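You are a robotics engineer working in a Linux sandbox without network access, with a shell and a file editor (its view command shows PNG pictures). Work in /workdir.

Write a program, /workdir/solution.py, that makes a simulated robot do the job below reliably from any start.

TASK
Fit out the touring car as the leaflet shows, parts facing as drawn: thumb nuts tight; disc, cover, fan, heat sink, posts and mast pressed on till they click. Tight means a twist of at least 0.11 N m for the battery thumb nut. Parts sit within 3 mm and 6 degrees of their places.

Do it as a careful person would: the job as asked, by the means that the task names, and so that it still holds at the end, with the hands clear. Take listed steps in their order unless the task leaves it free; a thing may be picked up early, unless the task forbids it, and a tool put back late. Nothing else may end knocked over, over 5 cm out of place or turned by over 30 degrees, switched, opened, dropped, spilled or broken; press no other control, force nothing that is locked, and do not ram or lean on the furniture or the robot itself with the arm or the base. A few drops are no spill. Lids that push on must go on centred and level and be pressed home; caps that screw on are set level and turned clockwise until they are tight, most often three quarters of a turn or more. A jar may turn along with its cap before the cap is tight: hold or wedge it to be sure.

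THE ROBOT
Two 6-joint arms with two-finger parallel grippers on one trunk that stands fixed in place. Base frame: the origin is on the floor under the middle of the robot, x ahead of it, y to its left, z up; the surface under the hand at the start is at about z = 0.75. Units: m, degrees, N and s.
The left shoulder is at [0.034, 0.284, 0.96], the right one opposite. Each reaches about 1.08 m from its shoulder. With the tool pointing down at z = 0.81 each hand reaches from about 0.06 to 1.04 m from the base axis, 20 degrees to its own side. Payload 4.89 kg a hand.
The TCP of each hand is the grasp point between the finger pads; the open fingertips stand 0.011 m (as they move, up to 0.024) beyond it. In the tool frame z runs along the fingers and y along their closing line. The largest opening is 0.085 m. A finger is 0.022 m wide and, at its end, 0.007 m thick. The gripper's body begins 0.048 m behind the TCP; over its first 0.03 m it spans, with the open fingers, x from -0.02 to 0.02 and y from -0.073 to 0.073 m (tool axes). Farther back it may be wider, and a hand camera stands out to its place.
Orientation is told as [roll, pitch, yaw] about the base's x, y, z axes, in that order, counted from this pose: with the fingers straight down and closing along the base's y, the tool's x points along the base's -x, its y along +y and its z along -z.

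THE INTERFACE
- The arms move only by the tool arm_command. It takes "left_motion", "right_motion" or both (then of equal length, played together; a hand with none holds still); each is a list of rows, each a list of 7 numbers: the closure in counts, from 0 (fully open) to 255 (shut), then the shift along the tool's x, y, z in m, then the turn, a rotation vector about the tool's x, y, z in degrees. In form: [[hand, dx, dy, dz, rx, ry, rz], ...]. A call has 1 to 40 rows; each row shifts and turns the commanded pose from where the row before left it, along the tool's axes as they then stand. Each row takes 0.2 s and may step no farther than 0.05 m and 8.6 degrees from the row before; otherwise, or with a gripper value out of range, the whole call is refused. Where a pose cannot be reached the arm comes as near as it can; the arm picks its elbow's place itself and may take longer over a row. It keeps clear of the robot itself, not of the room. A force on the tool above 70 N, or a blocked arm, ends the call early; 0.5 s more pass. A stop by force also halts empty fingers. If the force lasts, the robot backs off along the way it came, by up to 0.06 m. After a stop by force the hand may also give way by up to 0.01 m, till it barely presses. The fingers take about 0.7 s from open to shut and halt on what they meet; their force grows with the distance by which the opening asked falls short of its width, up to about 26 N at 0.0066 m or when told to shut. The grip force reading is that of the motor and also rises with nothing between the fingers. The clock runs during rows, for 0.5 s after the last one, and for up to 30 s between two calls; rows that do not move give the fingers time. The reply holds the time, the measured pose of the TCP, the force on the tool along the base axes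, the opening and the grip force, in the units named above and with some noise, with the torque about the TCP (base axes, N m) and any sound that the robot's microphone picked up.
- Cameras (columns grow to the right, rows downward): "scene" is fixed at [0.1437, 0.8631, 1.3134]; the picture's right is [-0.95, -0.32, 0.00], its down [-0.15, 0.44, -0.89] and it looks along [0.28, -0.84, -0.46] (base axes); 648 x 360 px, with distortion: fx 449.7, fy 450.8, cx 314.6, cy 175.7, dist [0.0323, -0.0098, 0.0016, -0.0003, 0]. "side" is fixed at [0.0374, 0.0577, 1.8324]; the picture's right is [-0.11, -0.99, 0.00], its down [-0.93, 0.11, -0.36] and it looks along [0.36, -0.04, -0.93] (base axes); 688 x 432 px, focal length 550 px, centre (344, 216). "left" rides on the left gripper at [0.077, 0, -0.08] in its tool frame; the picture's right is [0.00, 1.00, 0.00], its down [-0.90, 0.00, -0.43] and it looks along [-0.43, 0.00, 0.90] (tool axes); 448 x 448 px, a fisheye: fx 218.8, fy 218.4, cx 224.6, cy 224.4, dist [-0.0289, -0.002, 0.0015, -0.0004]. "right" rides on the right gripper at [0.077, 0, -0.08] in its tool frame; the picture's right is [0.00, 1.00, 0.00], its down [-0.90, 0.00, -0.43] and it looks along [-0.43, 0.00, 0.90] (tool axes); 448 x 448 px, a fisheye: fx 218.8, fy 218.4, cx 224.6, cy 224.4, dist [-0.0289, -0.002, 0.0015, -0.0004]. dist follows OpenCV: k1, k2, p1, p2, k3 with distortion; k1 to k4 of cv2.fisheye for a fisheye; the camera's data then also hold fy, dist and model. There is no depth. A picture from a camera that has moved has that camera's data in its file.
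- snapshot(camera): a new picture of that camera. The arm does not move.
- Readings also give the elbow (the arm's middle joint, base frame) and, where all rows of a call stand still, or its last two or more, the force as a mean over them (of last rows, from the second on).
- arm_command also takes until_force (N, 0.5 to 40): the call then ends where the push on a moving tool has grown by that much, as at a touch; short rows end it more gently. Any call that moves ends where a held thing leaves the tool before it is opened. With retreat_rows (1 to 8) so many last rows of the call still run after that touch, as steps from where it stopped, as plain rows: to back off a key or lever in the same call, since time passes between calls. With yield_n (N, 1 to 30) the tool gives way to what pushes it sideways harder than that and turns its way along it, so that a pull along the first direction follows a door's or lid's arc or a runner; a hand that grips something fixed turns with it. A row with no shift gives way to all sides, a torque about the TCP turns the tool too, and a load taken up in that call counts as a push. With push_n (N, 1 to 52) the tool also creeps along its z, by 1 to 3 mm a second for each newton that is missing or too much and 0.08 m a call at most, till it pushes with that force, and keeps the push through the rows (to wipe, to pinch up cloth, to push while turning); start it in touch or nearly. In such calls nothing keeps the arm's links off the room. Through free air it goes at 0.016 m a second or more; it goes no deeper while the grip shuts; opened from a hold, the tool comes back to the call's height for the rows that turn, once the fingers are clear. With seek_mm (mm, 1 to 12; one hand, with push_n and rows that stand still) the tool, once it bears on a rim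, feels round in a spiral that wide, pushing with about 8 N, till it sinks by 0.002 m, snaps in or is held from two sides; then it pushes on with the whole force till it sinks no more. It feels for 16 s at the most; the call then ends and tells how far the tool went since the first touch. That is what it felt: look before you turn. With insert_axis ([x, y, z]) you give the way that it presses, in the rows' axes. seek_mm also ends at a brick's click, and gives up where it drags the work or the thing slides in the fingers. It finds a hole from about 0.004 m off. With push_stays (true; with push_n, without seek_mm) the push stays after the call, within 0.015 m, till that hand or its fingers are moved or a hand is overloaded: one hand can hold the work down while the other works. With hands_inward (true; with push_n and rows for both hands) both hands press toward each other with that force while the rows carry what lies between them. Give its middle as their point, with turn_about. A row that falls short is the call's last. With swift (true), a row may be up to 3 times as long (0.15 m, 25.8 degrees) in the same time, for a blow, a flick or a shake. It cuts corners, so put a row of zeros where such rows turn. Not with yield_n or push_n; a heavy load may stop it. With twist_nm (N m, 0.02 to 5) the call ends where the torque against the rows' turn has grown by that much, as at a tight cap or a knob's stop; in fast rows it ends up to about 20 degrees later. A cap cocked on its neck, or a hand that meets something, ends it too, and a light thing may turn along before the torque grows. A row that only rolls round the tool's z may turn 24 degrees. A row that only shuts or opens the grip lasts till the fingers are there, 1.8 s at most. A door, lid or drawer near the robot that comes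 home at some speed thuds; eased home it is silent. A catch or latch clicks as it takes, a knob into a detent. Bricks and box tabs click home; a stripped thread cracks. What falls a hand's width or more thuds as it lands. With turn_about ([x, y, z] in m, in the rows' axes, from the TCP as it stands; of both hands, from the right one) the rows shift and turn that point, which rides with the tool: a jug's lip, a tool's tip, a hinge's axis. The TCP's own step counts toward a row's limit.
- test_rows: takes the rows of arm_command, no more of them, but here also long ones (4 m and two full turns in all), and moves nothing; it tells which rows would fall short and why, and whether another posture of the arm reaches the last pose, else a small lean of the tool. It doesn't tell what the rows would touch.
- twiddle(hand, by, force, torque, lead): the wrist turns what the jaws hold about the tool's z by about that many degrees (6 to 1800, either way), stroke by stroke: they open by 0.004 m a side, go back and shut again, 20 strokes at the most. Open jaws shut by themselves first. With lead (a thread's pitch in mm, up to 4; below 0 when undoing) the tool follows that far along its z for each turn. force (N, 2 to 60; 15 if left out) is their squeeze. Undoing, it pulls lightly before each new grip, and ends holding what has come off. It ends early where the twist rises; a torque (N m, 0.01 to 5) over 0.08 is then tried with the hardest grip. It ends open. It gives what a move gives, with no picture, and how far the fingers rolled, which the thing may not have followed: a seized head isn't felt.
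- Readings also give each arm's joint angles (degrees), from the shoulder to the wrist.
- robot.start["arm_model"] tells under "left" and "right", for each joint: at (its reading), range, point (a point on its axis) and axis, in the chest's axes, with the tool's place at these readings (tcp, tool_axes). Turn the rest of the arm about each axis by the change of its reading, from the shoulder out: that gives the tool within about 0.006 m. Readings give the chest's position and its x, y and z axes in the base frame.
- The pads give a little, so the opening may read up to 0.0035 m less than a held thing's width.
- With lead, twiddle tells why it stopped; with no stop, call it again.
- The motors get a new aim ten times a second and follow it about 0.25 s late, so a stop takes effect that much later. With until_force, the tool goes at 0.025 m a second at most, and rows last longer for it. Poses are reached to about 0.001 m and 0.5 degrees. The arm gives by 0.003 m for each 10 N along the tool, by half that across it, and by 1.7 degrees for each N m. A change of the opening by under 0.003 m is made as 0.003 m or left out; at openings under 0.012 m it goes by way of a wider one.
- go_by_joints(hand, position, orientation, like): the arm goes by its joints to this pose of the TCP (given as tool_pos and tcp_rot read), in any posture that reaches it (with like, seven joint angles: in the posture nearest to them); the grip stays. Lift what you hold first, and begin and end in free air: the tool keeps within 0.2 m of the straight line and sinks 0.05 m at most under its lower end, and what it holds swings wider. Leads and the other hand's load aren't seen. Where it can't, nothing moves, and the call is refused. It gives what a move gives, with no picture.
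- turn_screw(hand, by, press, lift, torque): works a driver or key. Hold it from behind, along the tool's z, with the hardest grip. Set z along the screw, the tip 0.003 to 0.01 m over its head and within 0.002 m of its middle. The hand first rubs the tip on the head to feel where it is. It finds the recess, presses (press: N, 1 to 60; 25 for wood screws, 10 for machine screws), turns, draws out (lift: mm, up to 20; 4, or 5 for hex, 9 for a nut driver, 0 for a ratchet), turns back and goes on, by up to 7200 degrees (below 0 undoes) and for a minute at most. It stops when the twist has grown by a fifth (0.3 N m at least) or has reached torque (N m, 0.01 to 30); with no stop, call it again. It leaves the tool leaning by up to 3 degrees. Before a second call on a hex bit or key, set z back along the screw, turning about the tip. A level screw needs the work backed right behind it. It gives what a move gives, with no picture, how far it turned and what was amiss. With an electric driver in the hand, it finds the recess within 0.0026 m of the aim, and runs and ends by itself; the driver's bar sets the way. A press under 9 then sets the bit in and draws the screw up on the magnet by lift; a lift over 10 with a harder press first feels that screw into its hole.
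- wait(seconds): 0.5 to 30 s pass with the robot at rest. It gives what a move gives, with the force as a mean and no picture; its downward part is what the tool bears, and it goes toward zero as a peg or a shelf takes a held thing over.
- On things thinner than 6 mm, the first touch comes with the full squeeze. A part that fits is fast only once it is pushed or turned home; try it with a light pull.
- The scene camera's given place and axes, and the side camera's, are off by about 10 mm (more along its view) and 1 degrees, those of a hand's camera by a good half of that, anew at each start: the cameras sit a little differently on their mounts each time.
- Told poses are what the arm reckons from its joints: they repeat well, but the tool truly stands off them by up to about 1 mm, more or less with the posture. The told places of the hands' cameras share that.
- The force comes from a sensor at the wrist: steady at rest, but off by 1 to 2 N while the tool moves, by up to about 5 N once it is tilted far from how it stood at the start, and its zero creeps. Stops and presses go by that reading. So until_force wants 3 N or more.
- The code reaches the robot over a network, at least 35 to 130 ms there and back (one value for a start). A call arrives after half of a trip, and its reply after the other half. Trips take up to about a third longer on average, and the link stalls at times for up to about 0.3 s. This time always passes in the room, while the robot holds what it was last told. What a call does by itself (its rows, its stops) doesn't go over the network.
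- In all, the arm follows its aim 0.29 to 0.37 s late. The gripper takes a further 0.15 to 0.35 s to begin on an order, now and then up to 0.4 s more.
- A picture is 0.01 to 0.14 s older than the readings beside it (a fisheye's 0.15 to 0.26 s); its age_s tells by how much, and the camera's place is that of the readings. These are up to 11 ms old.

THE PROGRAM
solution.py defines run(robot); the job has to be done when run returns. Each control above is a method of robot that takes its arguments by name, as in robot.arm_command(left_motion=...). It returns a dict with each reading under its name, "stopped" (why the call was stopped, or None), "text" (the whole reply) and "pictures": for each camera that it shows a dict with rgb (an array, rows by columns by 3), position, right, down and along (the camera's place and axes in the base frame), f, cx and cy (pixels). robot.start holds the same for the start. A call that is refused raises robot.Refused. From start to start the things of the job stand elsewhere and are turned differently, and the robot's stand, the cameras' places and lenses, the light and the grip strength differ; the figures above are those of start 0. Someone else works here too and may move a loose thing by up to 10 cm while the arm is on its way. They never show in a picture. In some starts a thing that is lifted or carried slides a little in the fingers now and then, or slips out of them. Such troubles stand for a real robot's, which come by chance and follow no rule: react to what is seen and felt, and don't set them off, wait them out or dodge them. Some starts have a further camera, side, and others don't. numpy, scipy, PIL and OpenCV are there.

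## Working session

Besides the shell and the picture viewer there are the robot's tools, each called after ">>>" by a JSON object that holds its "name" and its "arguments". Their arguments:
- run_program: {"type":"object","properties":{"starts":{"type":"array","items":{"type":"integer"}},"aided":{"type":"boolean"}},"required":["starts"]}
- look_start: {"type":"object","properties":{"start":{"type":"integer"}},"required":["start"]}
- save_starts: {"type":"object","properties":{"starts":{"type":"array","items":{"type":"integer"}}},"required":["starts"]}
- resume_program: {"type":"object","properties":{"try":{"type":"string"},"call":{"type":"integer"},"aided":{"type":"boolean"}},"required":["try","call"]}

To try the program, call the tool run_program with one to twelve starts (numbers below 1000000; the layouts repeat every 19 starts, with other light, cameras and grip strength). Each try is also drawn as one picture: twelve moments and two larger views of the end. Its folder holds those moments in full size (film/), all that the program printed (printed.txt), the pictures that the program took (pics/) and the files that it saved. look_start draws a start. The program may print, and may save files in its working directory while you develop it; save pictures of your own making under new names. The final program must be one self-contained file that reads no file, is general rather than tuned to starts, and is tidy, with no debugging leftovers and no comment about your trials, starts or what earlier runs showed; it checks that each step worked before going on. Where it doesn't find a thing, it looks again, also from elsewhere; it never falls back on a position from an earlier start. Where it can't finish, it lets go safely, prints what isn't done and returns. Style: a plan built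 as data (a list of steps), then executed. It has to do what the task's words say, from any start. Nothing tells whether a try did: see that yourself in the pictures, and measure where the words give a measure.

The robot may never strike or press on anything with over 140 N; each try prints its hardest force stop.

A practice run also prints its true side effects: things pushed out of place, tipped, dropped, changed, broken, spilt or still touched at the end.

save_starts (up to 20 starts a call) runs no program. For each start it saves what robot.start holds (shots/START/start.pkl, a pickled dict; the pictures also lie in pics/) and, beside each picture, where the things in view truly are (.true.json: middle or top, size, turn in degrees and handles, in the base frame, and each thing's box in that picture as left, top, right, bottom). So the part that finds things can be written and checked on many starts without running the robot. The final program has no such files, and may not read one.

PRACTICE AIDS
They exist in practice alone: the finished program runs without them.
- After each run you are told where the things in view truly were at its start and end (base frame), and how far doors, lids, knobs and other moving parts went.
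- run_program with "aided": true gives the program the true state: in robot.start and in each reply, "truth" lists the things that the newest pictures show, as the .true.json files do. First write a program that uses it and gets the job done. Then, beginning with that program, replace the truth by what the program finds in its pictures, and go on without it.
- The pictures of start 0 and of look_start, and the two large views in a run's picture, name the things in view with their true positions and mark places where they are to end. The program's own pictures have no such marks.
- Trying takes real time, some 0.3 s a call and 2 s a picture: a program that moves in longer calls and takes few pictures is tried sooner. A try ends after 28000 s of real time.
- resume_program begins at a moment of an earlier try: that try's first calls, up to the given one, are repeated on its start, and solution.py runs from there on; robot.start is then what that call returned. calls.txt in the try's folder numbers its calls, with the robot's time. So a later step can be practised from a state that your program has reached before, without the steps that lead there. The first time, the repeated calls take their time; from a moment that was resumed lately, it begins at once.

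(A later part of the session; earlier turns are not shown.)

```bash
cd /workdir && cat src/52_grips.py src/55_calibration.py src/60_cell.py dev/x_base.py dev/x_try.py dev/tools.py dev/lg.py
```

```text
# ---------------------------------------------------------------------------------------------
# Choosing grips
# ---------------------------------------------------------------------------------------------

# The room between each finger and the part, the margin round the hand, and what that stance costs.
STANCES = (5.0, 3.0, 0.0), (3.5, 1.5, 0.6), (2.2, 0.6, 1.8)
STEEPEST, LEAST_FIRM = 66.0, 0.22


class Hold:
    """A way to put the pads on a handle: the tool's frame when the fingertips are at its middle."""

    def __init__(self, kind, handle, frame):
        self.kind, self.handle, self.width = kind, handle, handle.width
        self.frame = handle.frame @ frame @ shift(z=-fingertip(handle.width))

    @cached_property
    def patch(self):
        """Points of the handle in the tool's frame."""
        wide, high = self.handle.size
        x, z = np.meshgrid((spread(min(wide / 2, 16)) - 0.5) * wide, (spread(min(high / 1.5, 16)) - 0.5) * high)
        return moved(inverse(self.frame) @ self.handle.frame, np.c_[x.ravel(), 0 * x.ravel(), z.ravel()])

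    @cached_property
    def deepest(self):
        """How far the hand can advance before it meets the part itself or has the whole handle."""
        blocks = hand_blocks(self.width, self.width + 2 * STANCES[0][0])
        blocks[:5, 2] += 1.2
        whole = min(self.patch[:, 2].max() - fingertip(self.width) + 3, 14)
        return min(headroom(self.frame, self.kind.solid.cloud, blocks, 1.0), whole)

    def looseness(self, advance):
        """What speaks against the grip at some depth: a small patch, or one far from the part's middle."""
        inward = PAD_WIDTH / 2 - np.abs(self.patch[:, 0])
        behind = fingertip(self.width) + advance - self.patch[:, 2]
        depths = np.min([inward, behind, PAD_LENGTH - behind, (inward + behind - 2.6) / np.sqrt(2)], 0)
        covered, (wide, high) = np.clip((depths - 0.5) / 2.5, 0, 1), self.handle.size
        firm = covered.mean() * high / 11 if self.handle.round else np.sqrt(covered.mean() * wide * high) / 14
        if firm < LEAST_FIRM:
            return np.inf
        middle = covered @ self.patch / covered.sum()
        return 1.5 / min(firm, 1) - 1.5 + length(moved(self.frame, middle)[:2]) / 12 + abs(middle[0]) / 20


@lru_cache(maxsize=2)
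def holds_of(kind):
    holds = [Hold(kind, handle, turn(Y, angle) @ flip @ shift(aside)) for handle, angle, flip, aside in
             product(kind.handles, range(0, 360, 15), TWO_WAYS, range(-14, 15, 2))]
    return np.array(holds), np.array([hold.frame[:3, :3] for hold in holds])


def slant(directions):
    """The angle between some directions and straight down."""
    return np.degrees(np.arccos(np.clip(-directions[..., 2], -1, 1)))


def awkwardness(tools, steepest=STEEPEST):
    """What it costs to hold the hand turned in these ways."""
    slants, rolls = slant(tools[..., :3, 2]), np.abs(slant(tools[..., :3, 1]) - 90)
    return np.where((slants < steepest) & (rolls < 50), slants / 60 + rolls / 30, np.inf)


def tilt_of(kind, rotations):
    """How far a part is from standing as it does on the car, whichever way it faces."""
    ups = np.array([like[:3, 2] for like in kind.turns])
    return np.degrees(np.arccos(np.clip((rotations[..., 2, :3] @ ups.T).max(-1), -1, 1)))


def squared(kind, pose):
    """The like pose of a part in which its x axis is the most nearly level."""
    if len(kind.turns) < len(ANY_WAY):
        return pose
    axis = unit(rotation_vector(kind.turns[2]))
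    level = np.cross(pose[:3, :3] @ axis, Z)
    return pose @ turn(axis, signed_angle(X, level @ pose[:3, :3], axis)) if length(level) > 0.2 else pose


class OnSeat:
    """The ways to bring a part to its seat: one for each of its like turns."""

    def __init__(self, kind, seat, steepest):
        self.poses, self.place, self.steepest = seat @ np.array(kind.turns), seat[:3, 3], steepest

    def costs(self, frames):
        return 2 * awkwardness(self.poses[:, None, :3, :3] @ frames, self.steepest)

    def pose(self, way, hold):
        return self.poses[way]


class OnSpot:
    """The ways to set a part down at a free place, the cheaper the nearer it gets to standing upright."""

    LEANS = [turn(Y, angle) for angle in range(-45, 61, 15)] + [turn(X, 45), turn(X, -45)]

    def __init__(self, planner, part, place):
        self.kind, self.place, self.tilt = part.kind, place, tilt_of(part.kind, part.pose)
        corners, skin = part.kind.solid.corners, part.kind.solid.skin(1.5)[0]
        foot = corners[corners[:, 2] < corners[:, 2].min() + 1]
        height = np.average(skin[:, 2], weights=skin[:, 6]) - foot[:, 2].min()
        self.tipping = 0.75 * np.degrees(np.arctan(np.ptp(foot[:, :2], axis=0).min() / 2 / height))
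        ways = list(product((0.3, 4)[:1 + (self.tipping > 20)], self.LEANS, ANY_WAY[::2]))
        self.drops = np.array([drop for drop, _, _ in ways])
        self.tools = np.array([spin @ HAND_DOWN @ lean for _, lean, spin in ways])

        cloud, blocks = planner.scene.cloud(place, part), hand_blocks(10, 45)
        leaning = [placed(spin @ HAND_DOWN @ turn(Y, 60), place + 8 * Z) @ shift(z=-35) for spin in ANY_WAY]
        self.open = np.array([headroom(tool, cloud, blocks, 3) > 0 and planner.joints(tool) is not None
                              for tool in leaning])

    def costs(self, frames):
        """A part that is left on its side should point to where the hand can lean for the next grip."""
        rotations = self.tools[:, None, :3, :3].astype(np.float32) @ np.float32(frames).transpose(0, 2, 1)
        tilts = tilt_of(self.kind, rotations)
        askew = np.degrees(np.arccos(np.abs(rotations[..., 2, :]).max(-1).clip(0, 1)))
        headings = np.round(np.degrees(np.arctan2(rotations[..., 1, 2], rotations[..., 0, 2])) / 15).astype(int)
        cramped = sum(2.0 * ~self.open[(headings + step) % len(ANY_WAY)] for step in (-1, 0, 1))
        costs = np.select([tilts < self.tipping, (np.abs(tilts - 90) < 20) & (self.tilt > 110),
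                           np.abs(tilts - self.tilt) < 25], [0, 10 + cramped, 25 + cramped], np.inf)
        return costs + askew / 12 + (awkwardness(self.tools) + self.drops / 4)[:, None]

    def pose(self, way, hold):
        pose = placed(self.tools[way] @ inverse(hold.frame), self.place)
        return raised(pose, self.drops[way] + self.place[2] - moved(pose, self.kind.solid.corners)[:, 2].min())


@dataclass
class Grip:
    """How an arm takes a part and where it puts it: the tool's pose in the part's frame, and the openings."""
    arm: Arm
    hold: np.ndarray
    handle: Handle
    opening: float
    release: float
    goal: np.ndarray
    cost: float


def choose_grip(planner, part, target, budget=3000):
    """The best grip by which an arm can take a part and bring it to a target, or None."""
    clouds = [planner.scene.cloud(place, part) for place in (part.place, target.place)]
    since, known, best = planner.arm.posture(planner.arm.tool, slack=-5)[0], {}, None

    def headrooms(end, tool, width):
        """How far the hand can advance from a pose in each stance, and its joint angles there."""
        key = end, width, *tool.round(1).ravel().tolist()
        if key not in known:
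            rooms = [headroom(tool, clouds[end], hand_blocks(width, width + 2 * room), margin)
                     for room, margin, _ in STANCES]
            known[key] = rooms, planner.joints(tool) if rooms[-1] > -8 else None
        return known[key]

    holds, frames = holds_of(part.kind)
    costs = awkwardness(part.pose[:3, :3] @ frames)
    holds, frames, costs = (values[np.isfinite(costs)] for values in (holds, frames, costs))
    costs = costs + target.costs(frames)
    for index in np.flatnonzero(np.isfinite(costs).any(0)):
        costs[:, index] += holds[index].looseness(holds[index].deepest)
    blocked = set()
    for way, index in zip(*np.unravel_index(np.argsort(costs, None, "stable"), costs.shape)):
        hold, cost = holds[index], costs[way, index]
        if cost >= (best.cost if best else np.inf) or len(known) > budget:
            break
        if index in blocked:
            continue
        takes, first = headrooms(0, part.pose @ hold.frame, hold.width)
        if first is None or hold.looseness(min(hold.deepest, takes[-1])) == np.inf:
            blocked.add(index)
            continue
        goal = target.pose(way, hold)
        puts, last = headrooms(1, goal @ hold.frame, hold.width)
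        if last is None:
            continue
        cost += (np.abs(first - since).max() + np.abs(last - first).max()) / 1500 - hold.looseness(hold.deepest)
        for (take, (opening, _, cramp)), (put, (release, _, pinch)) in product(zip(takes, STANCES), zip(puts, STANCES)):
            advance = min(hold.deepest, take, put)
            total = cost + cramp + pinch + hold.looseness(advance)
            if total < (best.cost if best else np.inf):
                best = Grip(planner.arm, hold.frame @ shift(z=advance), hold.handle, hold.width + 2 * opening,
                            hold.width + 2 * release, goal, total)
    return best


def free_spot(scene, part, columns):
    """The place on the board, within some bounds in x, that has the most room round it and is near a part."""
    spots = plan_grid(np.arange(*columns, 10), np.arange(*BOARD[1], 10), 0).reshape(-1, 3)
    spots = spots[within(spots, BOARD, part.kind.solid.radius + 8)]
    points = np.vstack([moved(pose, solid.cloud[::12]) for solid, pose in scene.things(part)])
    rooms = [(length(points[:, :2] - spot[:2]) - 0.3 * points[:, 2]).min() for spot in spots]
    return spots[np.argmax(np.minimum(rooms, part.kind.solid.radius + 60) - length(spots - part.place) / 25)]
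# ---------------------------------------------------------------------------------------------
# Finding the bench, and how each camera sits on its hand
# ---------------------------------------------------------------------------------------------

BOARD_HEIGHT = 766.0


def plan_grid(xs, ys, z):
    return np.stack(np.meshgrid(xs, ys, [z], indexing="ij"), -1)[:, :, 0]


def rough_bench(views, step=6.0):
    """The bench's pose in the base frame: where a blue board on a wooden table fits the views best."""
    grid = plan_grid(np.arange(-500, 1700, step), np.arange(-1100, 1100, step), BOARD_HEIGHT)
    blueness = np.zeros(grid.shape[:2], np.float32)
    for view in views:
        pixels = view.project(grid)
        colours = view.sample(pixels)
        brightness = colours.mean(-1)
        tint = (colours[..., 2] - colours[..., 0]) / (3 * brightness + 60)
        seen = view.covers(pixels, 0.02) & (brightness > 0.5 * np.percentile(view.rgb, 75))
        blueness += seen * np.clip((tint + 0.05) / 0.08, -1, 1)
    reach, fits = np.arange(-600, 600, step), []
    for heading in np.arange(0, 360, 1.5):
        local = moved(turn(Z, -heading), plan_grid(reach, reach, 0))
        wood = within(local, ((-520, 420), (-230, TABLE[1][1]))) & ~within(local, MAT)
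        board = within(local, BOARD) & ~within(local, ((-160, 200), (-110, 95)))
        pattern = (1.0 * board - (wood & ~within(local, BOARD))).astype(np.float32)
        _, score, _, (j, i) = cv2.minMaxLoc(cv2.matchTemplate(blueness, pattern, cv2.TM_CCORR))
        fits.append((score, heading, i, j))
    _, heading, i, j = max(fits)
    return placed(turn(Z, heading), grid[i, j] + (600, 600, 0))


def calibrate(arm, views, solids, spreads):
    """Fit an arm's view of the bench and its camera's mount; tell what share of the edges agree."""
    stiffness = np.diag(1 / np.square([5, 5, 5, 0.8, 0.8, 0.8, 40, 40, 3, 0.02, 0.02, 5]))
    for spread_px in spreads:
        contours, jacobians, reach = [], [], 2 * spread_px + 1
        for view, solid in product(views, solids):
            contour = Contour(view, solid, SAME, [view.hand, (WHEELS, SAME)], reach)
            contours.append(contour)
            jacobians.append(np.c_[-twist_jacobian(contour, view.camera), twist_jacobian(contour, SAME)])
        for view in views[:6] if spread_px < 2 else []:
            contour = Contour(view, finger_pads(view.opening), view.tool, (), reach)
            contours.append(contour)
            jacobians.append(np.pad(-twist_jacobian(contour, view.camera), ((0, 0), (0, 6))))
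        bench = inverse(arm.base)
        level = placed(turn(Z, signed_angle(X, bench[:3, 0], Z)), (*bench[:2, 3], BOARD_HEIGHT))
        pull = stiffness @ np.r_[twist_between(arm.mount, CAMERA_MOUNT), twist_between(bench, level)]
        change, _ = solve_steps(contours, jacobians, stiffness, pull, spread_px * np.array([1, 0.8, 0.7, 0.7]))
        arm.mount, arm.base = twisted(arm.mount, change[:6]), inverse(twisted(bench, change[6:]))
    found, total = np.sum([contour.support() for contour in contours], 0)
    return found / total


def find_leaflet(views):
    """The pose of the leaflet on its stand behind the board: a white sheet on a darker table."""
    def border(inset):
        corners = np.array([(-211, 200), (-211, 0), (211, 0), (211, 200)]) + inset * np.array(
            [(1, 0), (1, 1), (-1, 1), (-1, 0)])
        flat = np.vstack([np.linspace(a, b, 14) for a, b in zip(corners, corners[1:])])
        return moved(LEAFLET.prisms[0].frame, np.c_[flat, 0 * flat[:, 0]])

    headings = np.array([turn(Z, heading) for heading in range(-36, 37, 3)])
    places = plan_grid(range(-240, 240, 12), range(-330, -110, 10), TABLE_TOP + 3).reshape(-1, 3)
    scores = np.zeros((len(headings), len(places)))
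    for view in views:
        paleness = view.rgb.min(2).astype(np.float32)
        paleness = cv2.blur(np.minimum(paleness / np.percentile(paleness, 95), 1), (5, 5))
        for heading, row in zip(headings, scores):
            inner, outer = (view.project(places[:, None] + moved(heading, border(inset))) for inset in (12, -12))
            row += ((view.sample(inner, paleness) - view.sample(outer, paleness)) * view.covers(outer, 0.03)).sum(1)
    best_heading, best_place = np.unravel_index(scores.argmax(), scores.shape)
    return refine(LEAFLET, placed(headings[best_heading], places[best_place]), views,
                  lambda view: [view.hand, (CAR, SAME)], (5, 3, 1.5), (20, 20, 0.3, 0.1, 0.1, 5))


# ---------------------------------------------------------------------------------------------
# The work cell: getting about and looking
# ---------------------------------------------------------------------------------------------

PARKS = {"left": hand_pose((380, 500, 1150), 0), "right": hand_pose((330, -350, 1170), 0)}
SURVEY_COLUMNS = {"left": (380, 270, 140, 0), "right": (-140, -280, -420)}
SURVEY_ROWS = (200, 40, -150)


class Cell:
    """Both arms and what they know of the bench. One arm works while the other is parked."""

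    def __init__(self, robot, scene):
        self.robot, self.scene = robot, scene
        self.arms = [Arm(robot, side) for side in ("left", "right")]
        self.planners = {arm: Planner(scene, arm, other) for arm, other in (self.arms, self.arms[::-1])}
< truncated lines 285-299 >
...te(goal, load))

    def look(self, arm, target, size, nearest, count, slants=(20, 42), part=None):
        """Pictures of a place from directions that differ, are open and are easy to get to."""
        planner, views = self.call_up(arm), []
        if arm.opening < WIDE_OPEN - 2:
            arm.set_opening(WIDE_OPEN)
        choices = planner.viewpoints(np.asarray(target, float), size, nearest, slants, part)

        def merit(choice):
            sight = unit(choice.eye - target)
            apart = min([length(sight - unit(view.eye - target)) for view in views], default=0)
            return (4 * choice.in_sight + 3 * min(apart, 0.9) - length(choice.eye - target) / 60
                    - 0.25 * planner.effort(choice.tool, choice.angles, angles))

        while choices and len(views) < count:
            angles = arm.posture(arm.tool, slack=-5)[0]
            choice = max(choices, key=merit)
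            choices.remove(choice)
            try:
                way = planner.route(choice.tool)
            except Trouble:
                continue
            arm.follow(way)
            views.append(arm.picture())
        return views

    def get_bearings(self):
        """Find the bench and the leaflet, calibrate both cameras and picture the whole bench."""
        first = [View(self.robot.start["pictures"][arm.side], arm) for arm in self.arms]
        base = inverse(rough_bench(first))
        for arm in self.arms:
            arm.base = base
        self.scene.leaflet = find_leaflet(first)
        survey = []
        for arm in self.arms:
            views = self.look(arm, (0, 20, 42), 60, 200, 6, (8, 30))
            calibrate(arm, views, [BOARD_TOP], (9, 6, 3))
            calibrate(arm, views, [BOARD_TOP, BAY_TOPS], (1.5, 1.0))
            self.scene.leaflet = find_leaflet(first + views)
            columns = SURVEY_COLUMNS[arm.side]
            for index, x in enumerate(sorted(columns, key=abs)):
                for y in SURVEY_ROWS[::(-1) ** index]:
                    views += self.look(arm, (x, y, 0), 30, 215, 1, (18,))
            print(arm.side, calibrate(arm, views, [BOARD_TOP, BAY_TOPS], (1.0, 0.8)))
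            survey += views
        return survey


import pickle, time, traceback
np.set_printoptions(suppress=True,linewidth=170,precision=2)
def show_pose(T): return f'{T[:3,3]} rot {Rotation.from_matrix(T[:3,:3]).as_euler("xyz",degrees=True)}'
def dump_views(views,name='views.pkl',**more):
    out=[{**{k:x for k,x in v.__dict__.items() if k in('told','opening','rgb','focal','centre','bend','tag')},'side':v.arm.side} for v in views]
    pickle.dump(dict(views=out,arms={v.arm.side:(v.arm.base,v.arm.mount) for v in views},**more),open(name,'wb'))
NAMES={'car servo':SERVO,'car receiver':RECEIVER,'car speed controller':CONTROLLER,'car motor':MOTOR,'race battery':BATTERY,'battery strap':STRAP,'foam bumper':FOAM,'bumper plate':PLATE,'lap transponder':TRANSPONDER,'servo disc':DISC,'receiver cover':COVER,'cooling fan':FAN,'motor heat sink':HEAT_SINK,'battery thumb nut':NUT,'body shell post':POST}
def stored(robot):
    import glob
    for f in glob.glob('/workdir/runs/008_start*/views.pkl'):
        s=f.split('start')[1].split('/')[0]
        if pickle.load(open(f'/workdir/shots/{s}/start.pkl','rb'))['left_tool_pos']==robot.start['left_tool_pos']: return s,pickle.load(open(f,'rb'))
def quick_cell(robot):
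    s,D=stored(robot); F=pickle.load(open(f'/workdir/tmp/found{s}.pkl','rb'))
    c=Cell(robot,Scene([Part(KINDS[i],p) for i,p in F['parts']],F['leaflet']))
    for a in c.arms: a.base,a.mount=D['arms'][a.side]
    if s=='3': c.arms[1].base=c.arms[0].base
    import os
    if os.path.exists(f'/workdir/tmp/pal{s}.pkl'):
        class U(pickle.Unpickler):
            def find_class(s,m,n): return Palette if n=='Palette' else super().find_class(m,n)
        for a in c.arms: a.palette=U(open(f'/workdir/tmp/pal{s}.pkl','rb')).load()[a.side]
    return c
LOG=open('log.txt','w')
def note(*a): print(*a,file=LOG,flush=True)
SEEN=set()
def DEBUG(arm,options):
    r=arm.reading
    extra=[l for l in r['text'].split('\n') if not l.startswith(('t:','left_','right_','chest','left joints','right joints'))]
    keys=set(r)-set(arm.robot.start)-{'text','stopped'}
    if extra or keys or options: note(f"    t={r['t']:.0f} {options} z={arm.tool[2,3]:.1f} F={arm.read('contact_force')} w={arm.opening:.1f}",[e[:150] for e in extra],{k:r[k] for k in keys})
SEATS=[(MOTOR,(-73,32,47),11,0),(CONTROLLER,(-25,36,39.5),6,0),(RECEIVER,(21,36,37),7,0),(SERVO,(72,36,49.5),12,0),(HEAT_SINK,(-73,32,67),7,1),(FAN,(-25,36,52.5),4,1),(COVER,(21,36,42.5),9,1),(DISC,(81.8,36,69.3),6,1),(FOAM,(191.6,0,48),21,0),(TRANSPONDER,(85,-36,35),4,0),(BATTERY,(0,-33,41.5),7,0),(PLATE,(184,0,53),13,0),(STRAP,(0,-33,60),14,0),(NUT,(60,-33,62.3),11,2),(NUT,(-60,-33,62.3),11,2),(MAST,(-87,-49,71.5),10,1),(POST,(184,30,72.8),10,1),(POST,(184,-30,72.8),10,1),(POST,(-150,28,98.5),10,1),(POST,(-150,-28,98.5),10,1)]
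VIEWS=[]
def rel(a,b): return np.round(twist_between(a,b),2)
def inspect(c,arm,p,tag):
    W=c.look(arm,p.place,p.kind.solid.radius,95+0.6*p.kind.solid.radius,3,(15,45),p); things=c.scene.things(p)
    for v in W: v.tag=(tag,KINDS.index(p.kind),p.pose)
    VIEWS.extend(W)
    return [Evidence(v,things) for v in W],things
def in_hand(c,p,g,tag):
    a=g.arm; v=a.picture(); things=c.scene.things(p); P=a.tool@inverse(g.hold); v.tag=(tag,KINDS.index(p.kind),P); VIEWS.append(v)
    f=polish(p.kind,P,[Evidence(v,things)],things,doubt=(1,.2,.4,.5,1.5,.5),axes=a.tool)
    note('  ',tag,'support %.2f'%f.support,rel(placed(a.tool,P[:3,3]),f.pose@inverse(P)@placed(a.tool,P[:3,3])))
    if f.support>.3: g.hold=inverse(f.pose)@a.tool
def take(c,p,g):
    a=g.arm; T=p.pose@g.hold; a.set_opening(g.opening)
    depth=fingertip(g.handle.width)-moved(inverse(g.hold),p.kind.solid.corners)[:,2].min()
    c.go(a,T@shift(z=-min(depth,40)-15)); a.settle(T@shift(z=-min(depth,40)-15))
    left=a.feel(T,6); a.set_opening(0); note('   took: left %.1f'%left,'width %.1f/%.1f'%(a.opening,g.handle.width),a.read('contact_force'),rel(T,a.tool))
    g.hold=inverse(p.pose)@a.tool
    a.follow([raised(a.tool,14)],4)
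    a.follow([raised(a.tool,60)]); in_hand(c,p,g,'lifted')
def leave(a,g):
    a.set_opening(g.release); a.follow([a.tool@shift(z=-25)],8); a.follow([raised(a.tool,50)])
def run(robot):
    c=quick_cell(robot)
    try:
      for k,S,entry,mode in SEATS:
        S=shift(*S); p=next(p for p in c.scene.parts if p.kind is k and p.seat is None); note(k.name)
        try:
          for n in range(4):
            arm=c.arms[int(p.place[0]<-100)]
            E,things=inspect(c,arm,p,'loose'); f=locate(k,p.place,E,things); p.pose=squared(k,f.pose)
            note('  located %.2f'%f.support,show_pose(p.pose))
            if f.support<.35: raise Trouble('lost')
            pl=c.planners[arm]; g=choose_grip(pl,p,OnSeat(k,S,3 if k is NUT else STEEPEST))
            direct=g and (g.cost<6 or n>1)
            if not direct: g=choose_grip(pl,p,OnSpot(pl,p,free_spot(c.scene,p,(-380,0) if arm.side=='right' else (-100,380))))
            if not g: raise Trouble('no grip')
            note(f"  grip direct={direct} c{g.cost:.1f} {slant((p.pose@g.hold)[:3,2]):.0f}/{slant((g.goal@g.hold)[:3,2]):.0f} w{g.handle.width:.0f}+{g.opening-g.handle.width:.0f}/{g.release-g.handle.width:.0f}")
            take(c,p,g)
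            if direct: break
            c.go(arm,raised(g.goal,25)@g.hold,(p,g.hold)); in_hand(c,p,g,'above spot')
            note('   down, left %.1f'%arm.feel(g.goal@g.hold,3)); leave(arm,g); p.pose=g.goal
          c.go(arm,raised(g.goal,entry+35)@g.hold,(p,g.hold))
          arm.feel(raised(g.goal,entry+5)@g.hold); in_hand(c,p,g,'hover')
          arm.settle(raised(g.goal,entry+3)@g.hold)
          def gap(): return (arm.tool@inverse(g.hold))[:3,3]-g.goal[:3,3]
          arm.feel(raised(g.goal,0 if k is FOAM else -2)@g.hold,4,2); note('   felt',gap())
          if gap()[2]>(1 if mode!=2 else entry-1.2) or mode==1:
              arm.push(25 if mode==1 else 10,seek_mm=3); note('   sought',gap())
          if mode==2:
              for _ in range(3):
                  arm.reading=robot.twiddle(hand=arm.side,by=1080,torque=0.15,lead=0.8); DEBUG(arm,{'twiddle':1}); note('   twiddled',gap(),arm.reading['stopped'])
                  if arm.reading['stopped'] or 'tight' in arm.reading['text'] : break
          leave(arm,g); p.pose=p.seat=g.goal
          if k is FOAM: p.pose=raised(g.goal,-10)
          E,things=inspect(c,arm,p,'seated'); f=polish(k,p.pose,E,things); note('  seated %.2f'%f.support,f.pose[:3,3]-p.place,rotation_vector(f.pose@inverse(p.pose)))
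        except Trouble as e:
            note('  TROUBLE',e); p.seat=True; arm.set_opening(min(arm.opening+10,85)); arm.follow([raised(arm.tool,60)])
    except Exception: note(traceback.format_exc())
    dump_views(VIEWS,leaflet=c.scene.leaflet); print(time.process_time())
import sys,os; sys.path.insert(0,'/workdir/dev')
os.environ['OPENBLAS_NUM_THREADS']='1'
from lib import *
import pickle, time
np.set_printoptions(suppress=True,linewidth=170,precision=2)
class FakeArm:
    def __init__(s,side,base=SAME,mount=CAMERA_MOUNT): s.side,s.base,s.mount=side,base,mount
    def read(s,n): return np.array(s.reading[f'{s.side}_{n}'],float)
    @property
    def opening(s): return 1000*float(s.read('width'))
def load(run,cal=None,base=SAME):
    L=pickle.load(open(f'/workdir/runs/{run}/log.pkl','rb')); out=[]
    C=pickle.load(open(f'/workdir/runs/{cal}/calib.pkl','rb')) if cal else dict(left=np.zeros(6),right=np.zeros(6))
    A={h:FakeArm(h,base,CAMERA_MOUNT@shift(*(1000*C[h][:3]))@turn(np.degrees(C[h][3:]))) for h in ('left','right')}
    for l in L:
        h=list(l['pictures'])[0]; A[h].reading=l
        v=View(l['pictures'][h],A[h]); v.side=h
        v.tag=l['tag']; out.append(v)
    return out
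T0=shift(543.2,25,766)@turn(Z,89.94)
def nearest(V,c,k):
    c=np.array(c,float); s=[]
    for v in V:
        uv=v.project(c); ok=length(uv-224)<190 and (uv[1]<250 or (uv[1]<320 and abs(uv[0]-224)<40 and v.opening>80))
        s.append(length(c-v.eye) if ok else 9e9)
    return [V[i] for i in np.argsort(s)[:k] if s[i]<9e9]
def gam(i,g=0.75): return (255*(i/255.)**g).astype(np.uint8)
def overlay(v,items,c,size,n=300,screens=(),dots=True):
    c=np.array(c,float); uv=v.project(c); half=max(8,int(size/2/length(c-v.eye)*219)); k=n/(2*half)
    o=np.round(uv)-half
    M=np.array([[k,0,-k*o[0]],[0,k,-k*o[1]]]); im=gam(cv2.warpAffine(v.rgb[:,:,::-1].copy(),M,(n,n),flags=cv2.INTER_CUBIC))
    for solid,pose in items:
        ct=Contour(v,solid,pose,screens)
        m,w=ct.match(np.zeros(len(ct.pixels)),0.8)
        for p,ww,sh in zip(ct.pixels,w,ct.share):
            q=(p-o)*k
            if dots: cv2.circle(im,(int(q[0]*8),int(q[1]*8)),7,(0,255,0) if ww>0.35*sh else (0,0,255),-1,cv2.LINE_AA,3)
    return im
def sheet(rows,f):
    w=max(len(r) for r in rows)
    cv2.imwrite(f,np.vstack([np.hstack(list(r)+[r[0]*0]*(w-len(r))) for r in rows]))
def fit_params(make,params,insts,free=None,spreads=(3,2,1.2,0.8,0.8),sd=3.0,doubt=(10,10,10,30,30,30),per_view=0.0,screens=lambda v:(),step=1.0):
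    """insts: list of [pose, views]; fits poses and shared dims"""
    names=list(free if free is not None else params); p0=dict(params); P=dict(params)
    for sp in spreads:
        S=Solid(make(**P),step); D=[]
        base=np.vstack([np.array([[*a,*b] for a,b,_,_ in pr.edges()]) for pr in S.prisms])
        for nme in names:
            S2=make(**{**P,nme:P[nme]+0.01}); D.append((np.vstack([np.array([[*a,*b] for a,b,_,_ in pr.edges()]) for pr in S2])-base)/0.01)
        D=np.array(D).reshape(len(names),len(base),6); nv=sum(len(vs) for _,vs in insts) if per_view else 0
        n=len(names)+6*len(insts)+2*nv; cs=[];Js=[];iv=0
        ab=base[:,3:]-base[:,:3]; ll=(ab*ab).sum(1)+1e-9
        for i,(pose,vs) in enumerate(insts):
            for v in vs:
                c=Contour(v,S,pose,screens(v),2*sp+1); J=np.zeros((len(c.pixels),n))
                J[:,len(names)+6*i:len(names)+6*i+6]=twist_jacobian(c,pose)
                if len(c.pixels):
                    t=np.clip((c.local@ab.T-(base[:,:3]*ab).sum(1))/ll,0,1)
                    d2=(c.local**2).sum(1)[:,None]-2*(c.local@base[:,:3].T+t*(c.local@ab.T))+(base[:,:3]**2).sum(1)+2*t*(base[:,:3]*ab).sum(1)+t*t*ll
                    e=d2.argmin(1); tt=t[np.arange(len(e)),e][:,None]
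                    dP=D[:,e,:3]*(1-tt)+D[:,e,3:]*tt
                    J[:,:len(names)]=(dP*(c.pull@pose[:3,:3])).sum(2).T
                    if per_view: J[:,n-2*nv+2*iv:n-2*nv+2*iv+2]=c.normal
                iv+=1; cs.append(c);Js.append(J)
        st=np.diag(1/np.square(np.r_[[sd]*len(names),list(doubt)*len(insts),[per_view]*2*nv]))
        pull=np.zeros(n); pull[:len(names)]=[(p0[k]-P[k])/sd**2 for k in names]
        ch,M=solve_steps(cs,Js,st,pull,sp*np.array([1,.8,.7,.7]))
        for j,k in enumerate(names): P[k]+=ch[j]
        for i,I in enumerate(insts): I[0]=twisted(I[0],ch[len(names)+6*i:len(names)+6*i+6])
    s=np.sqrt(np.diag(np.linalg.inv(M)))
    print(' '.join(f'{k}={P[k]:.2f}'+('?' if s[j]>0.25 else '') for j,k in enumerate(names)))
    return P,Solid(make(**P),step)
def show_pose(T): return f'{T[:3,3]} rot {Rotation.from_matrix(T[:3,:3]).as_euler("xyz",degrees=True)}'
def note(*a): pass
def load_views(run,name='views.pkl'):
    D=pickle.load(open(f'/workdir/runs/{run}/{name}','rb')); A={h:FakeArm(h,*x) for h,x in D['arms'].items()}; V=[]
    for d in D['views']:
        v=View.__new__(View); v.__dict__.update(d); v.arm=A[d['side']]; V.append(v)
    D['A']=A
    return V,D
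NAMES={'car servo':SERVO,'car receiver':RECEIVER,'car speed controller':CONTROLLER,'car motor':MOTOR,'race battery':BATTERY,'battery strap':STRAP,'foam bumper':FOAM,'bumper plate':PLATE,'lap transponder':TRANSPONDER,'servo disc':DISC,'receiver cover':COVER,'cooling fan':FAN,'motor heat sink':HEAT_SINK,'battery thumb nut':NUT,'body shell post':POST}
RUNS=[0,1,2,5,7,9,12,14,16,17,18,3]
def truths(T,base): return [(NAMES[t['name']],base@shift(*(1000*np.array(t['centre'])))@turn(Z,t['yaw']),t['tilt']) for t in T if t['name'] in NAMES]
import sys,re
out=[]
for l in open(sys.argv[1]):
    l=l.rstrip()
    if l.lstrip().startswith('t='):
        m=re.search(r"\] \{.*$",l); 
        if m: l=l[:m.start()+1]
        l=re.sub(r"'stopped in row \d+ \(\w+ hand\): the force on the tool changed by as much as was asked[^']*'","STOP",l)
        l=re.sub(r"'insert_axis': \[[^\]]*\],? ?","",l).replace('; the commanded pose is now the measured one','').replace('it sank and bears again, or is held from two sides','SANK')
        l=re.sub(r"stopped in row \d+ \(\w+ hand\): |the \w+ tool went since the | F=\[[^\]]*\]","",l)
        if l.endswith('[]') or l.endswith('[STOP]'): continue
    l=re.sub(r"\s+"," ",l).replace("[ ","[").replace(" ]","]")
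    out.append(l)
s='\n'.join(out)
if len(sys.argv)>2: s=s[s.index(sys.argv[2]):]
if len(sys.argv)>3: s=s[:s.index(sys.argv[3])]
print(s)
```

```bash
cd /workdir && sed -n 12,35p src/60_cell.py; cat dev/fake.py; cat py all2 build.py; grep -n -A14 "^post" runs/013_start2/log.txt | grep -v "^--" | cut -c1-260 | tail -45
```

```text
    def __init__(self, robot, scene):
        self.robot, self.scene = robot, scene
        self.arms = [Arm(robot, side) for side in ("left", "right")]
        self.planners = {arm: Planner(scene, arm, other) for arm, other in (self.arms, self.arms[::-1])}
        self.parked = set()

    def park(self, arm):
        if arm not in self.parked:
            arm.follow(self.planners[arm].route(arm.base @ PARKS[arm.side]))
            self.parked.add(arm)

    def call_up(self, arm):
        """Give an arm the bench to itself."""
        self.park(self.planners[arm].other)
        self.parked.discard(arm)
        return self.planners[arm]

    def go(self, arm, goal, load=None):
        arm.follow(self.call_up(arm).route(goal, load))

    def look(self, arm, target, size, nearest, count, slants=(20, 42), part=None):
        """Pictures of a place from directions that differ, are open and are easy to get to."""
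        planner, views = self.call_up(arm), []
"""Kinematic stand-in for the robot: checks planning without the simulator."""
from tools import *
class FakeRobot:
    class Refused(Exception): pass
    def __init__(s,i):
        s.start=pickle.load(open(f'/workdir/shots/{i}/start.pkl','rb')); s.r=dict(s.start); s.t=0; s.calls=0
        s.T={h:Arm(s,h).tool for h in('left','right')}
    def arm_command(s,left_motion=None,right_motion=None,**k):
        h='left' if left_motion else 'right'; rows=left_motion or right_motion; assert len(rows)<=40
        for r in rows:
            assert length(np.array(r[1:4]))<=.05 and length(np.array(r[4:]))<=8.6,r
            s.T[h]=twisted(s.T[h],np.r_[1000*np.array(r[1:4]),r[4:]])
        s.t+=.2*len(rows)+.7; s.calls+=1; s.r=dict(s.r); T=s.T[h]@inverse(HAND_DOWN)
        s.r[h+'_tool_pos']=T[:3,3]/1000; s.r[h+'_tcp_rot']=Rotation.from_matrix(T[:3,:3]).as_euler('xyz',degrees=True)
        s.r[h+'_width']=np.interp(rows[-1][0],[0,100,170,215,255],[85.1,52.3,28.2,13.2,0])/1000; s.r['stopped']=None; s.r['t']=s.t
        return s.r
    def snapshot(s,camera):
        p=dict(s.start['pictures'][camera]); C=s.T[camera]@CAMERA_MOUNT; p['right'],p['down'],p['along']=C[:3,:3].T
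        return dict(pictures={camera:p})
import lib; lib.DEBUG=lambda *a: None
#!/bin/bash
cd /workdir; python3 build.py; OPENBLAS_NUM_THREADS=1 PYTHONPATH=$PYTHONPATH:/workdir/dev:/workdir/tmp exec python3 "$@"
#!/bin/bash
# all2 script "args a" "args b" common...
s=$1; a=$2; b=$3; shift 3
./py $s $a "$@" > tmp/a.txt 2>&1 & sleep 1; ./py $s $b "$@" > tmp/b.txt 2>&1; wait; cat tmp/a.txt tmp/b.txt
import glob,sys
src=''.join(open(f).read() for f in sorted(glob.glob('/workdir/src/*.py'))).rstrip()+'\n'
open('/workdir/dev/lib.py','w').write(src)
if len(sys.argv)>1:
    extra='' if sys.argv[1]=='final' else '\n\n'+''.join(open(f).read() for f in sys.argv[1:])
    open('/workdir/solution.py','w').write(src+extra)
624:post
625-    t=1379 {} z=45.1 F=[ 0.5  0.5 -0.1] w=84.8 [] {"left joints allow a turn about the tool's z of": [90.0, -250.0]}
626-    t=1386 {} z=46.3 F=[-0.8 -1.3  0.4] w=84.8 [] {"left joints allow a turn about the tool's z of": [290.0, -60.0]}
627-    t=1389 {} z=52.0 F=[-0.3 -0.3  0.9] w=84.8 [] {"left joints allow a turn about the tool's z of": [190.0, -160.0]}
628-  located 0.75 [  44.77 -140.19   -8.89] rot [-88.26   0.    47.4 ]
629-  grip direct=None c31.2 2/0 w13+10/10
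630-    t=1395 {} z=52.2 F=[-0.4  0.1  0.5] w=23.1 [] {'left_mean force': [-0.2, -0.34, 0.87], "left joints allow a turn about the tool's z of": [190.0, -160.0], 'right_mean force': [-0.6, -0.01, -1.05]}
631-    t=1397 {} z=37.1 F=[ 0.5 -0.6  0.4] w=23.1 [] {"left joints allow a turn about the tool's z of": [230.0, -110.0]}
632-    t=1398 {} z=37.2 F=[-0.2 -0.6  0.5] w=23.1 [] {"left joints allow a turn about the tool's z of": [230.0, -110.0]}
633-    t=1399 {} z=36.2 F=[ 0.2 -0.4  0.8] w=23.1 [] {"left joints allow a turn about the tool's z of": [230.0, -110.0]}
634-    t=1400 {} z=37.3 F=[-0.2 -0.2  0.1] w=23.1 [] {"left joints allow a turn about the tool's z of": [230.0, -110.0]}
635-    t=1402 {'until_force': 6} z=11.5 F=[0.  0.  0.6] w=23.1 [] {"left joints allow a turn about the tool's z of": [230.0, -110.0]}
636-    t=1405 {} z=11.6 F=[ 0.1 -0.3  0.5] w=12.7 [] {'left_mean force': [0.03, -0.27, 0.57], "left joints allow a turn about the tool's z of": [230.0, -110.0], 'right_mean force': [-0.52, -0.17, -0.79]}
637-   took: left 0.7 width 12.7/13.0 [ 0.1 -0.3  0.5] [-0.68 -0.13  0.36  0.02  0.2  -0.05]
638-    t=1406 {} z=25.9 F=[0.1 0.1 0. ] w=12.7 [] {"left joints allow a turn about the tool's z of": [230.0, -110.0]}
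738:post
739-    t=1588 {} z=43.4 F=[-0.3 -1.2  2. ] w=85.3 [] {"left joints allow a turn about the tool's z of": [330.0, -10.0]}
740-    t=1592 {} z=43.2 F=[-1.4 -1.  -0.9] w=85.3 [] {"left joints allow a turn about the tool's z of": [240.0, -100.0]}
741-    t=1595 {} z=43.6 F=[ 0.4  0.7 -1.9] w=85.3 [] {"left joints allow a turn about the tool's z of": [130.0, -210.0]}
742-  located 0.70 [272.7  208.09   2.02] rot [ -58.9    -0.   -123.91]
743-  grip direct=True c2.0 59/0 w7+10/10
744-    t=1599 {} z=43.6 F=[ 0.7  0.8 -2.1] w=16.9 [] {'left_mean force': [0.41, 0.43, -1.9], "left joints allow a turn about the tool's z of": [130.0, -210.0], 'right_mean force': [-0.35, 0.01, -0.97]}
745-    t=1606 {} z=39.2 F=[2.4 0.  2.1] w=16.9 [] {"left joints allow a turn about the tool's z of": [190.0, -150.0]}
746-    t=1607 {} z=39.4 F=[2.3 0.  2.3] w=16.9 [] {"left joints allow a turn about the tool's z of": [190.0, -150.0]}
747-    t=1608 {} z=38.5 F=[2.1 0.2 1.9] w=16.9 [] {"left joints allow a turn about the tool's z of": [190.0, -150.0]}
748-    t=1609 {} z=39.5 F=[2.3 0.2 2. ] w=16.9 [] {"left joints allow a turn about the tool's z of": [190.0, -150.0]}
749-    t=1612 {'until_force': 6} z=27.2 F=[2.3 0.4 1.7] w=16.9 [] {"left joints allow a turn about the tool's z of": [190.0, -150.0]}
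750-    t=1613 {} z=27.2 F=[2.8 0.3 1.5] w=6.8 [] {'left_mean force': [2.41, 0.46, 1.95], "left joints allow a turn about the tool's z of": [190.0, -150.0], 'right_mean force': [-0.72, 0.24, -1.05]}
751-   took: left 1.0 width 6.8/7.0 [2.8 0.3 1.5] [ 0.06  0.01 -0.96  0.35  0.23  0.05]
752-    t=1615 {} z=41.0 F=[2.  0.6 1.5] w=6.8 [] {"left joints allow a turn about the tool's z of": [190.0, -150.0]}
773:post
774-    t=1671 {} z=29.5 F=[-0.3 -0.3  0.7] w=85.3 [] {"left joints allow a turn about the tool's z of": [110.0, -230.0]}
775-    t=1675 {} z=49.8 F=[-0.5 -1.1 -1. ] w=85.3 [] {"left joints allow a turn about the tool's z of": [230.0, -110.0]}
776-    t=1679 {} z=49.7 F=[ 0.  -1.   2.2] w=85.3 [] {"left joints allow a turn about the tool's z of": [330.0, -20.0]}
777-  located 0.68 [288.39 109.45   7.68] rot [-88.61  -0.     5.89]
778-  grip direct=False c9.4 29/60 w13+4/7
779-    t=1684 {} z=49.7 F=[-0.5 -0.7  1.8] w=17.2 [] {'left_mean force': [-0.33, -1.03, 2.09], "left joints allow a turn about the tool's z of": [330.0, -20.0], 'right_mean force': [-0.29, 0.46, -1.07]}
780-    t=1688 {} z=59.6 F=[-0.5  0.3 -2.2] w=17.2 [] {"left joints allow a turn about the tool's z of": [170.0, -170.0]}
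781-    t=1690 {} z=59.6 F=[ 0.3  0.  -2. ] w=17.2 [] {"left joints allow a turn about the tool's z of": [170.0, -170.0]}
782-    t=1691 {} z=59.1 F=[-0.5 -0.1 -2.3] w=17.2 [] {"left joints allow a turn about the tool's z of": [170.0, -170.0]}
783-    t=1692 {} z=59.0 F=[-0.4  0.3 -2.6] w=17.2 [] {"left joints allow a turn about the tool's z of": [170.0, -170.0]}
784-    t=1694 {'until_force': 6} z=27.7 F=[-0.5  0.1 -1.9] w=17.2 [] {"left joints allow a turn about the tool's z of": [170.0, -170.0]}
785-    t=1696 {} z=27.6 F=[-0.4  0.  -2. ] w=12.7 [] {'left_mean force': [-0.33, -0.06, -2.07], "left joints allow a turn about the tool's z of": [170.0, -170.0], 'right_mean force': [-0.4, 0.48, -0.93]}
786-   took: left 0.4 width 12.7/13.0 [-0.4  0.  -2. ] [-0.18  0.18 -0.17 -0.01 -0.01  0.05]
787-    t=1698 {} z=42.3 F=[ 0.1  0.3 -2.1] w=12.7 [] {"left joints allow a turn about the tool's z of": [170.0, -170.0]}
```

View /workdir/start0/pics/000_side.png

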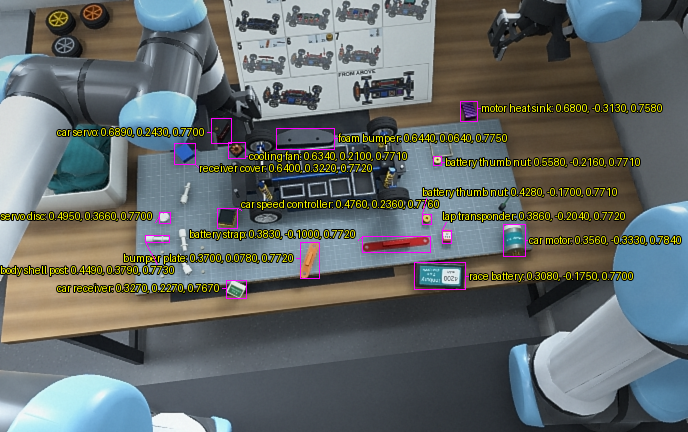

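```bash
cd /workdir && python3 - <<'E'
import re
for s in (2,7):
    cur=''
    for l in open(f'runs/013_start{s}/log.txt'):
        if not l.startswith(' '): cur=l.strip()
        if "'heard'" in l:
            print(s,cur,re.search(r"t=\d+",l).group(),re.search(r"'heard': [^,}]*",l).group(), re.search(r"\{[^}]*\}",l).group()[:30], re.search(r"z=[\d.]+",l).group())
E
tail -28 runs/013_start2/log.txt | sed -e "s/{\"left joints.*//; s/{\"right joints.*//; s/{'left_mean.*//; s/{'right_mean.*//" | cut -c1-330
```

```text
2 heat sink t=327 'heard': 'snap' {'push_n': 25, 'insert_axis':  z=88.8
2 fan t=397 'heard': 'snap' {'push_n': 25, 'insert_axis':  z=75.4
2 cover t=460 'heard': 'snap' {'push_n': 25, 'insert_axis':  z=62.6
2 disc t=530 'heard': 'snap' {'push_n': 25, 'insert_axis':  z=90.7
2 mast t=1232 'heard': 'snap' {'push_n': 25, 'insert_axis':  z=90.4
2 post t=1359 'heard': 'snap' {'push_n': 25, 'insert_axis':  z=72.9
7 cover t=289 'heard': 'snap' {'push_n': 25, 'insert_axis':  z=64.1
7 mast t=1149 'heard': 'snap' {'push_n': 25, 'insert_axis':  z=77.8
    t=1733 {} z=85.8 F=[-0.1 -0.3  0.3] w=17.2 [] 
    t=1734 {} z=84.7 F=[-0.1 -0.1  0.2] w=17.2 [] 
    t=1735 {} z=84.6 F=[-0.1 -0.4 -0.1] w=17.2 [] 
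    t=1736 {} z=84.9 F=[-0.1 -0.2  0.2] w=17.2 [] 
    t=1739 {'until_force': 6} z=60.8 F=[ 0.3 -0.3  0.3] w=17.2 [] 
    t=1740 {} z=60.8 F=[-0.3  0.   0.3] w=6.8 [] 
   took: left 0.6 width 6.8/7.0 [-0.3  0.   0.3] [ 0.23 -0.39 -0.37 -0.12 -0.08  0.01]
    t=1742 {} z=74.5 F=[-0.4 -0.2  0. ] w=6.8 [] 
    t=1743 {} z=135.0 F=[ 0.  -0.5  0.3] w=6.8 [] 
   lifted support 0.37 [ 0.06  0.02  0.03 -0.13 -1.12 -0.  ]
    t=1750 {} z=179.2 F=[-0.7 -0.3  0.1] w=6.8 [] 
    t=1752 {'until_force': 4} z=151.8 F=[-0.5 -0.4  0.6] w=6.8 [] 
   hover support 0.46 [ 0.26  0.04 -0.03 -0.09  0.2   0.  ]
    t=1753 {} z=150.1 F=[-0.3 -0.6  0.5] w=6.8 [] 
    t=1754 {} z=149.2 F=[-0.5 -0.5  0.3] w=6.8 [] 
    t=1756 {} z=149.3 F=[-0.3 -0.6  0.4] w=6.8 [] 
    t=1758 {'until_force': 4} z=137.9 F=[-0.1 -0.2  1.1] w=6.8 ["stopped in row 9 (left hand): the force on the tool changed by as much as was asked; the commanded pose now lies on the row's line, as far along as th"] 
   felt [ 0.02 -0.16  1.34]
    t=1775 {'push_n': 25, 'insert_axis': [-0.014213621554439802, 0.0021072732847144675, 0.9998967608516445], 'seek_mm': 3} z=135.9 F=[-0.4  3.2  8. ] w=6.8 ['the left tool went since the first touch: [0.0017, -0.0011, -0.0016]'] 
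   sought [-0.89 -2.09 -0.66]
    t=1777 {} z=136.2 F=[-0.2 -0.3  0.1] w=16.9 [] 
    t=1779 {} z=156.6 F=[-0.4 -0.2  0.1] w=16.9 [] 
    t=1780 {} z=207.0 F=[-0.6 -0.6  0.1] w=16.9 [] 
    t=1782 {} z=207.0 F=[-0.1 -0.3  0. ] w=84.8 [] 
    t=1784 {} z=121.6 F=[-0.1 -0.2  0.1] w=84.8 [] 
    t=1789 {} z=139.7 F=[ 0.9  0.5 -1. ] w=84.8 [] 
    t=1793 {} z=140.5 F=[-0.9 -0.4 -1.9] w=84.8 [] 
  seated 0.60 [-0.24 -0.31  1.53] [ -0.09  -0.02 -10.95]
```

```bash
cd /workdir && cat tmp/showc.py; grep -n "located\|^[a-z]\|TROUBLE" runs/013_start7/log.txt | cut -c1-110 | head -70
```

```text
from tools import *
@lru_cache(2)
def LV(r): return load_views(f'010_start{r}')
def closeups(r,k,idx=0):
    V,D=LV(r); W=[v for v in V if KINDS[v.tag[0]] is k]; return W[3*idx:3*idx+3]
if __name__=='__main__':
  rows=[];row=[]
  for a in sys.argv[1:]:
    r,name=a.split(':'); idx=int(name[-1]) if name[-1].isdigit() else 0; k=globals()[name.rstrip('0123456789')]
    W=closeups(r,k,idx)
    row+=[overlay(v,[],v.tag[1],k.solid.radius*2+70,240) for v in W]
    if len(row)==6: rows.append(row); row=[]
  sheet(rows+([row] if row else []),'tmp/o.png')
1:motor
6:  located 0.00 [-215.6   -45.72   18.58] rot [ -0.42   0.   172.84]
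7:  TROUBLE lost
10:speed controller
15:  located 0.29 [-79.82  97.36  20.64] rot [145.68  -7.73 -11.53]
16:  TROUBLE lost
19:receiver
23:  located 0.72 [302.55  47.34   8.54] rot [-0.33 -0.19 96.27]
52:servo
56:  located 0.00 [ 249.44 -135.91    5.75] rot [  -0.04   -0.4  -143.22]
57:  TROUBLE lost
60:heat sink
65:  located 0.00 [-309.65 -178.63   -8.55] rot [ 0.23 -2.64 25.94]
66:  TROUBLE lost
69:fan
74:  located 0.61 [267.36 -42.79   5.73] rot [ 0.13 -0.05 -7.92]
105:cover
109:  located 0.78 [ 329.26 -128.89   -0.99] rot [ -0.08 -26.94  62.81]
140:disc
144:  located 0.69 [ 145.65 -121.09  -11.08] rot [-0.62  0.12 15.67]
147:  TROUBLE there is no free way
150:foam bumper
155:  located 0.76 [110.07 231.11  -6.85] rot [ 0.06  0.48 79.8 ]
186:transponder
191:  located 0.54 [-416.74 -106.07   -3.85] rot [-88.41  -0.01 102.19]
215:  located 0.56 [-365.49  -75.64    6.27] rot [-1.54 -0.55 89.58]
246:battery
250:  located 0.56 [-360.95  194.14   12.2 ] rot [  2.79  -0.13 -22.96]
281:bumper plate
286:  located 0.00 [ 15.14 160.16   6.3 ] rot [-0.09  1.17 89.91]
287:  TROUBLE lost
290:strap
295:  located 0.00 [-405.67    2.32   -9.58] rot [-88.6    0.22  90.12]
296:  TROUBLE lost
299:thumb nut
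303:  located 0.72 [-237.68   94.52    5.51] rot [ 0.33 -0.71 -0.72]
338:thumb nut
342:  located 0.73 [-276.02  170.62    5.91] rot [ 0.78  0.93 -1.55]
377:mast
381:  located 0.73 [-354.89  107.61   42.58] rot [ 0.02 -0.11 88.86]
412:post
417:  located 0.62 [291.53  90.54   7.31] rot [ -89.48   -0.   -160.15]
441:  located 0.49 [308.96  34.13  23.09] rot [ 0.04  0.02 -9.64]
472:post
476:  located 0.73 [197.13 217.53  -8.9 ] rot [-88.64   0.   -90.35]
500:  located 0.66 [310.22  34.8    7.73] rot [-89.11  -0.   179.74]
503:  TROUBLE there is no free way
506:post
511:  located 0.61 [228.3   98.98   7.68] rot [-88.78   0.   168.  ]
535:  located 0.68 [319.46 -66.53   7.56] rot [ -88.65    0.   -179.99]
559:  located 0.67 [319.75 -66.28   7.56] rot [ -88.59    0.   -179.04]
583:  located 0.64 [320.28 -65.43   7.42] rot [ -88.35   -0.   -179.92]
621:post
625:  located 0.51 [149.15 111.27   6.96] rot [-91.52  -0.   132.64]
649:  located 0.64 [199.89 163.65   7.24] rot [-88.15  -0.    59.34]
```

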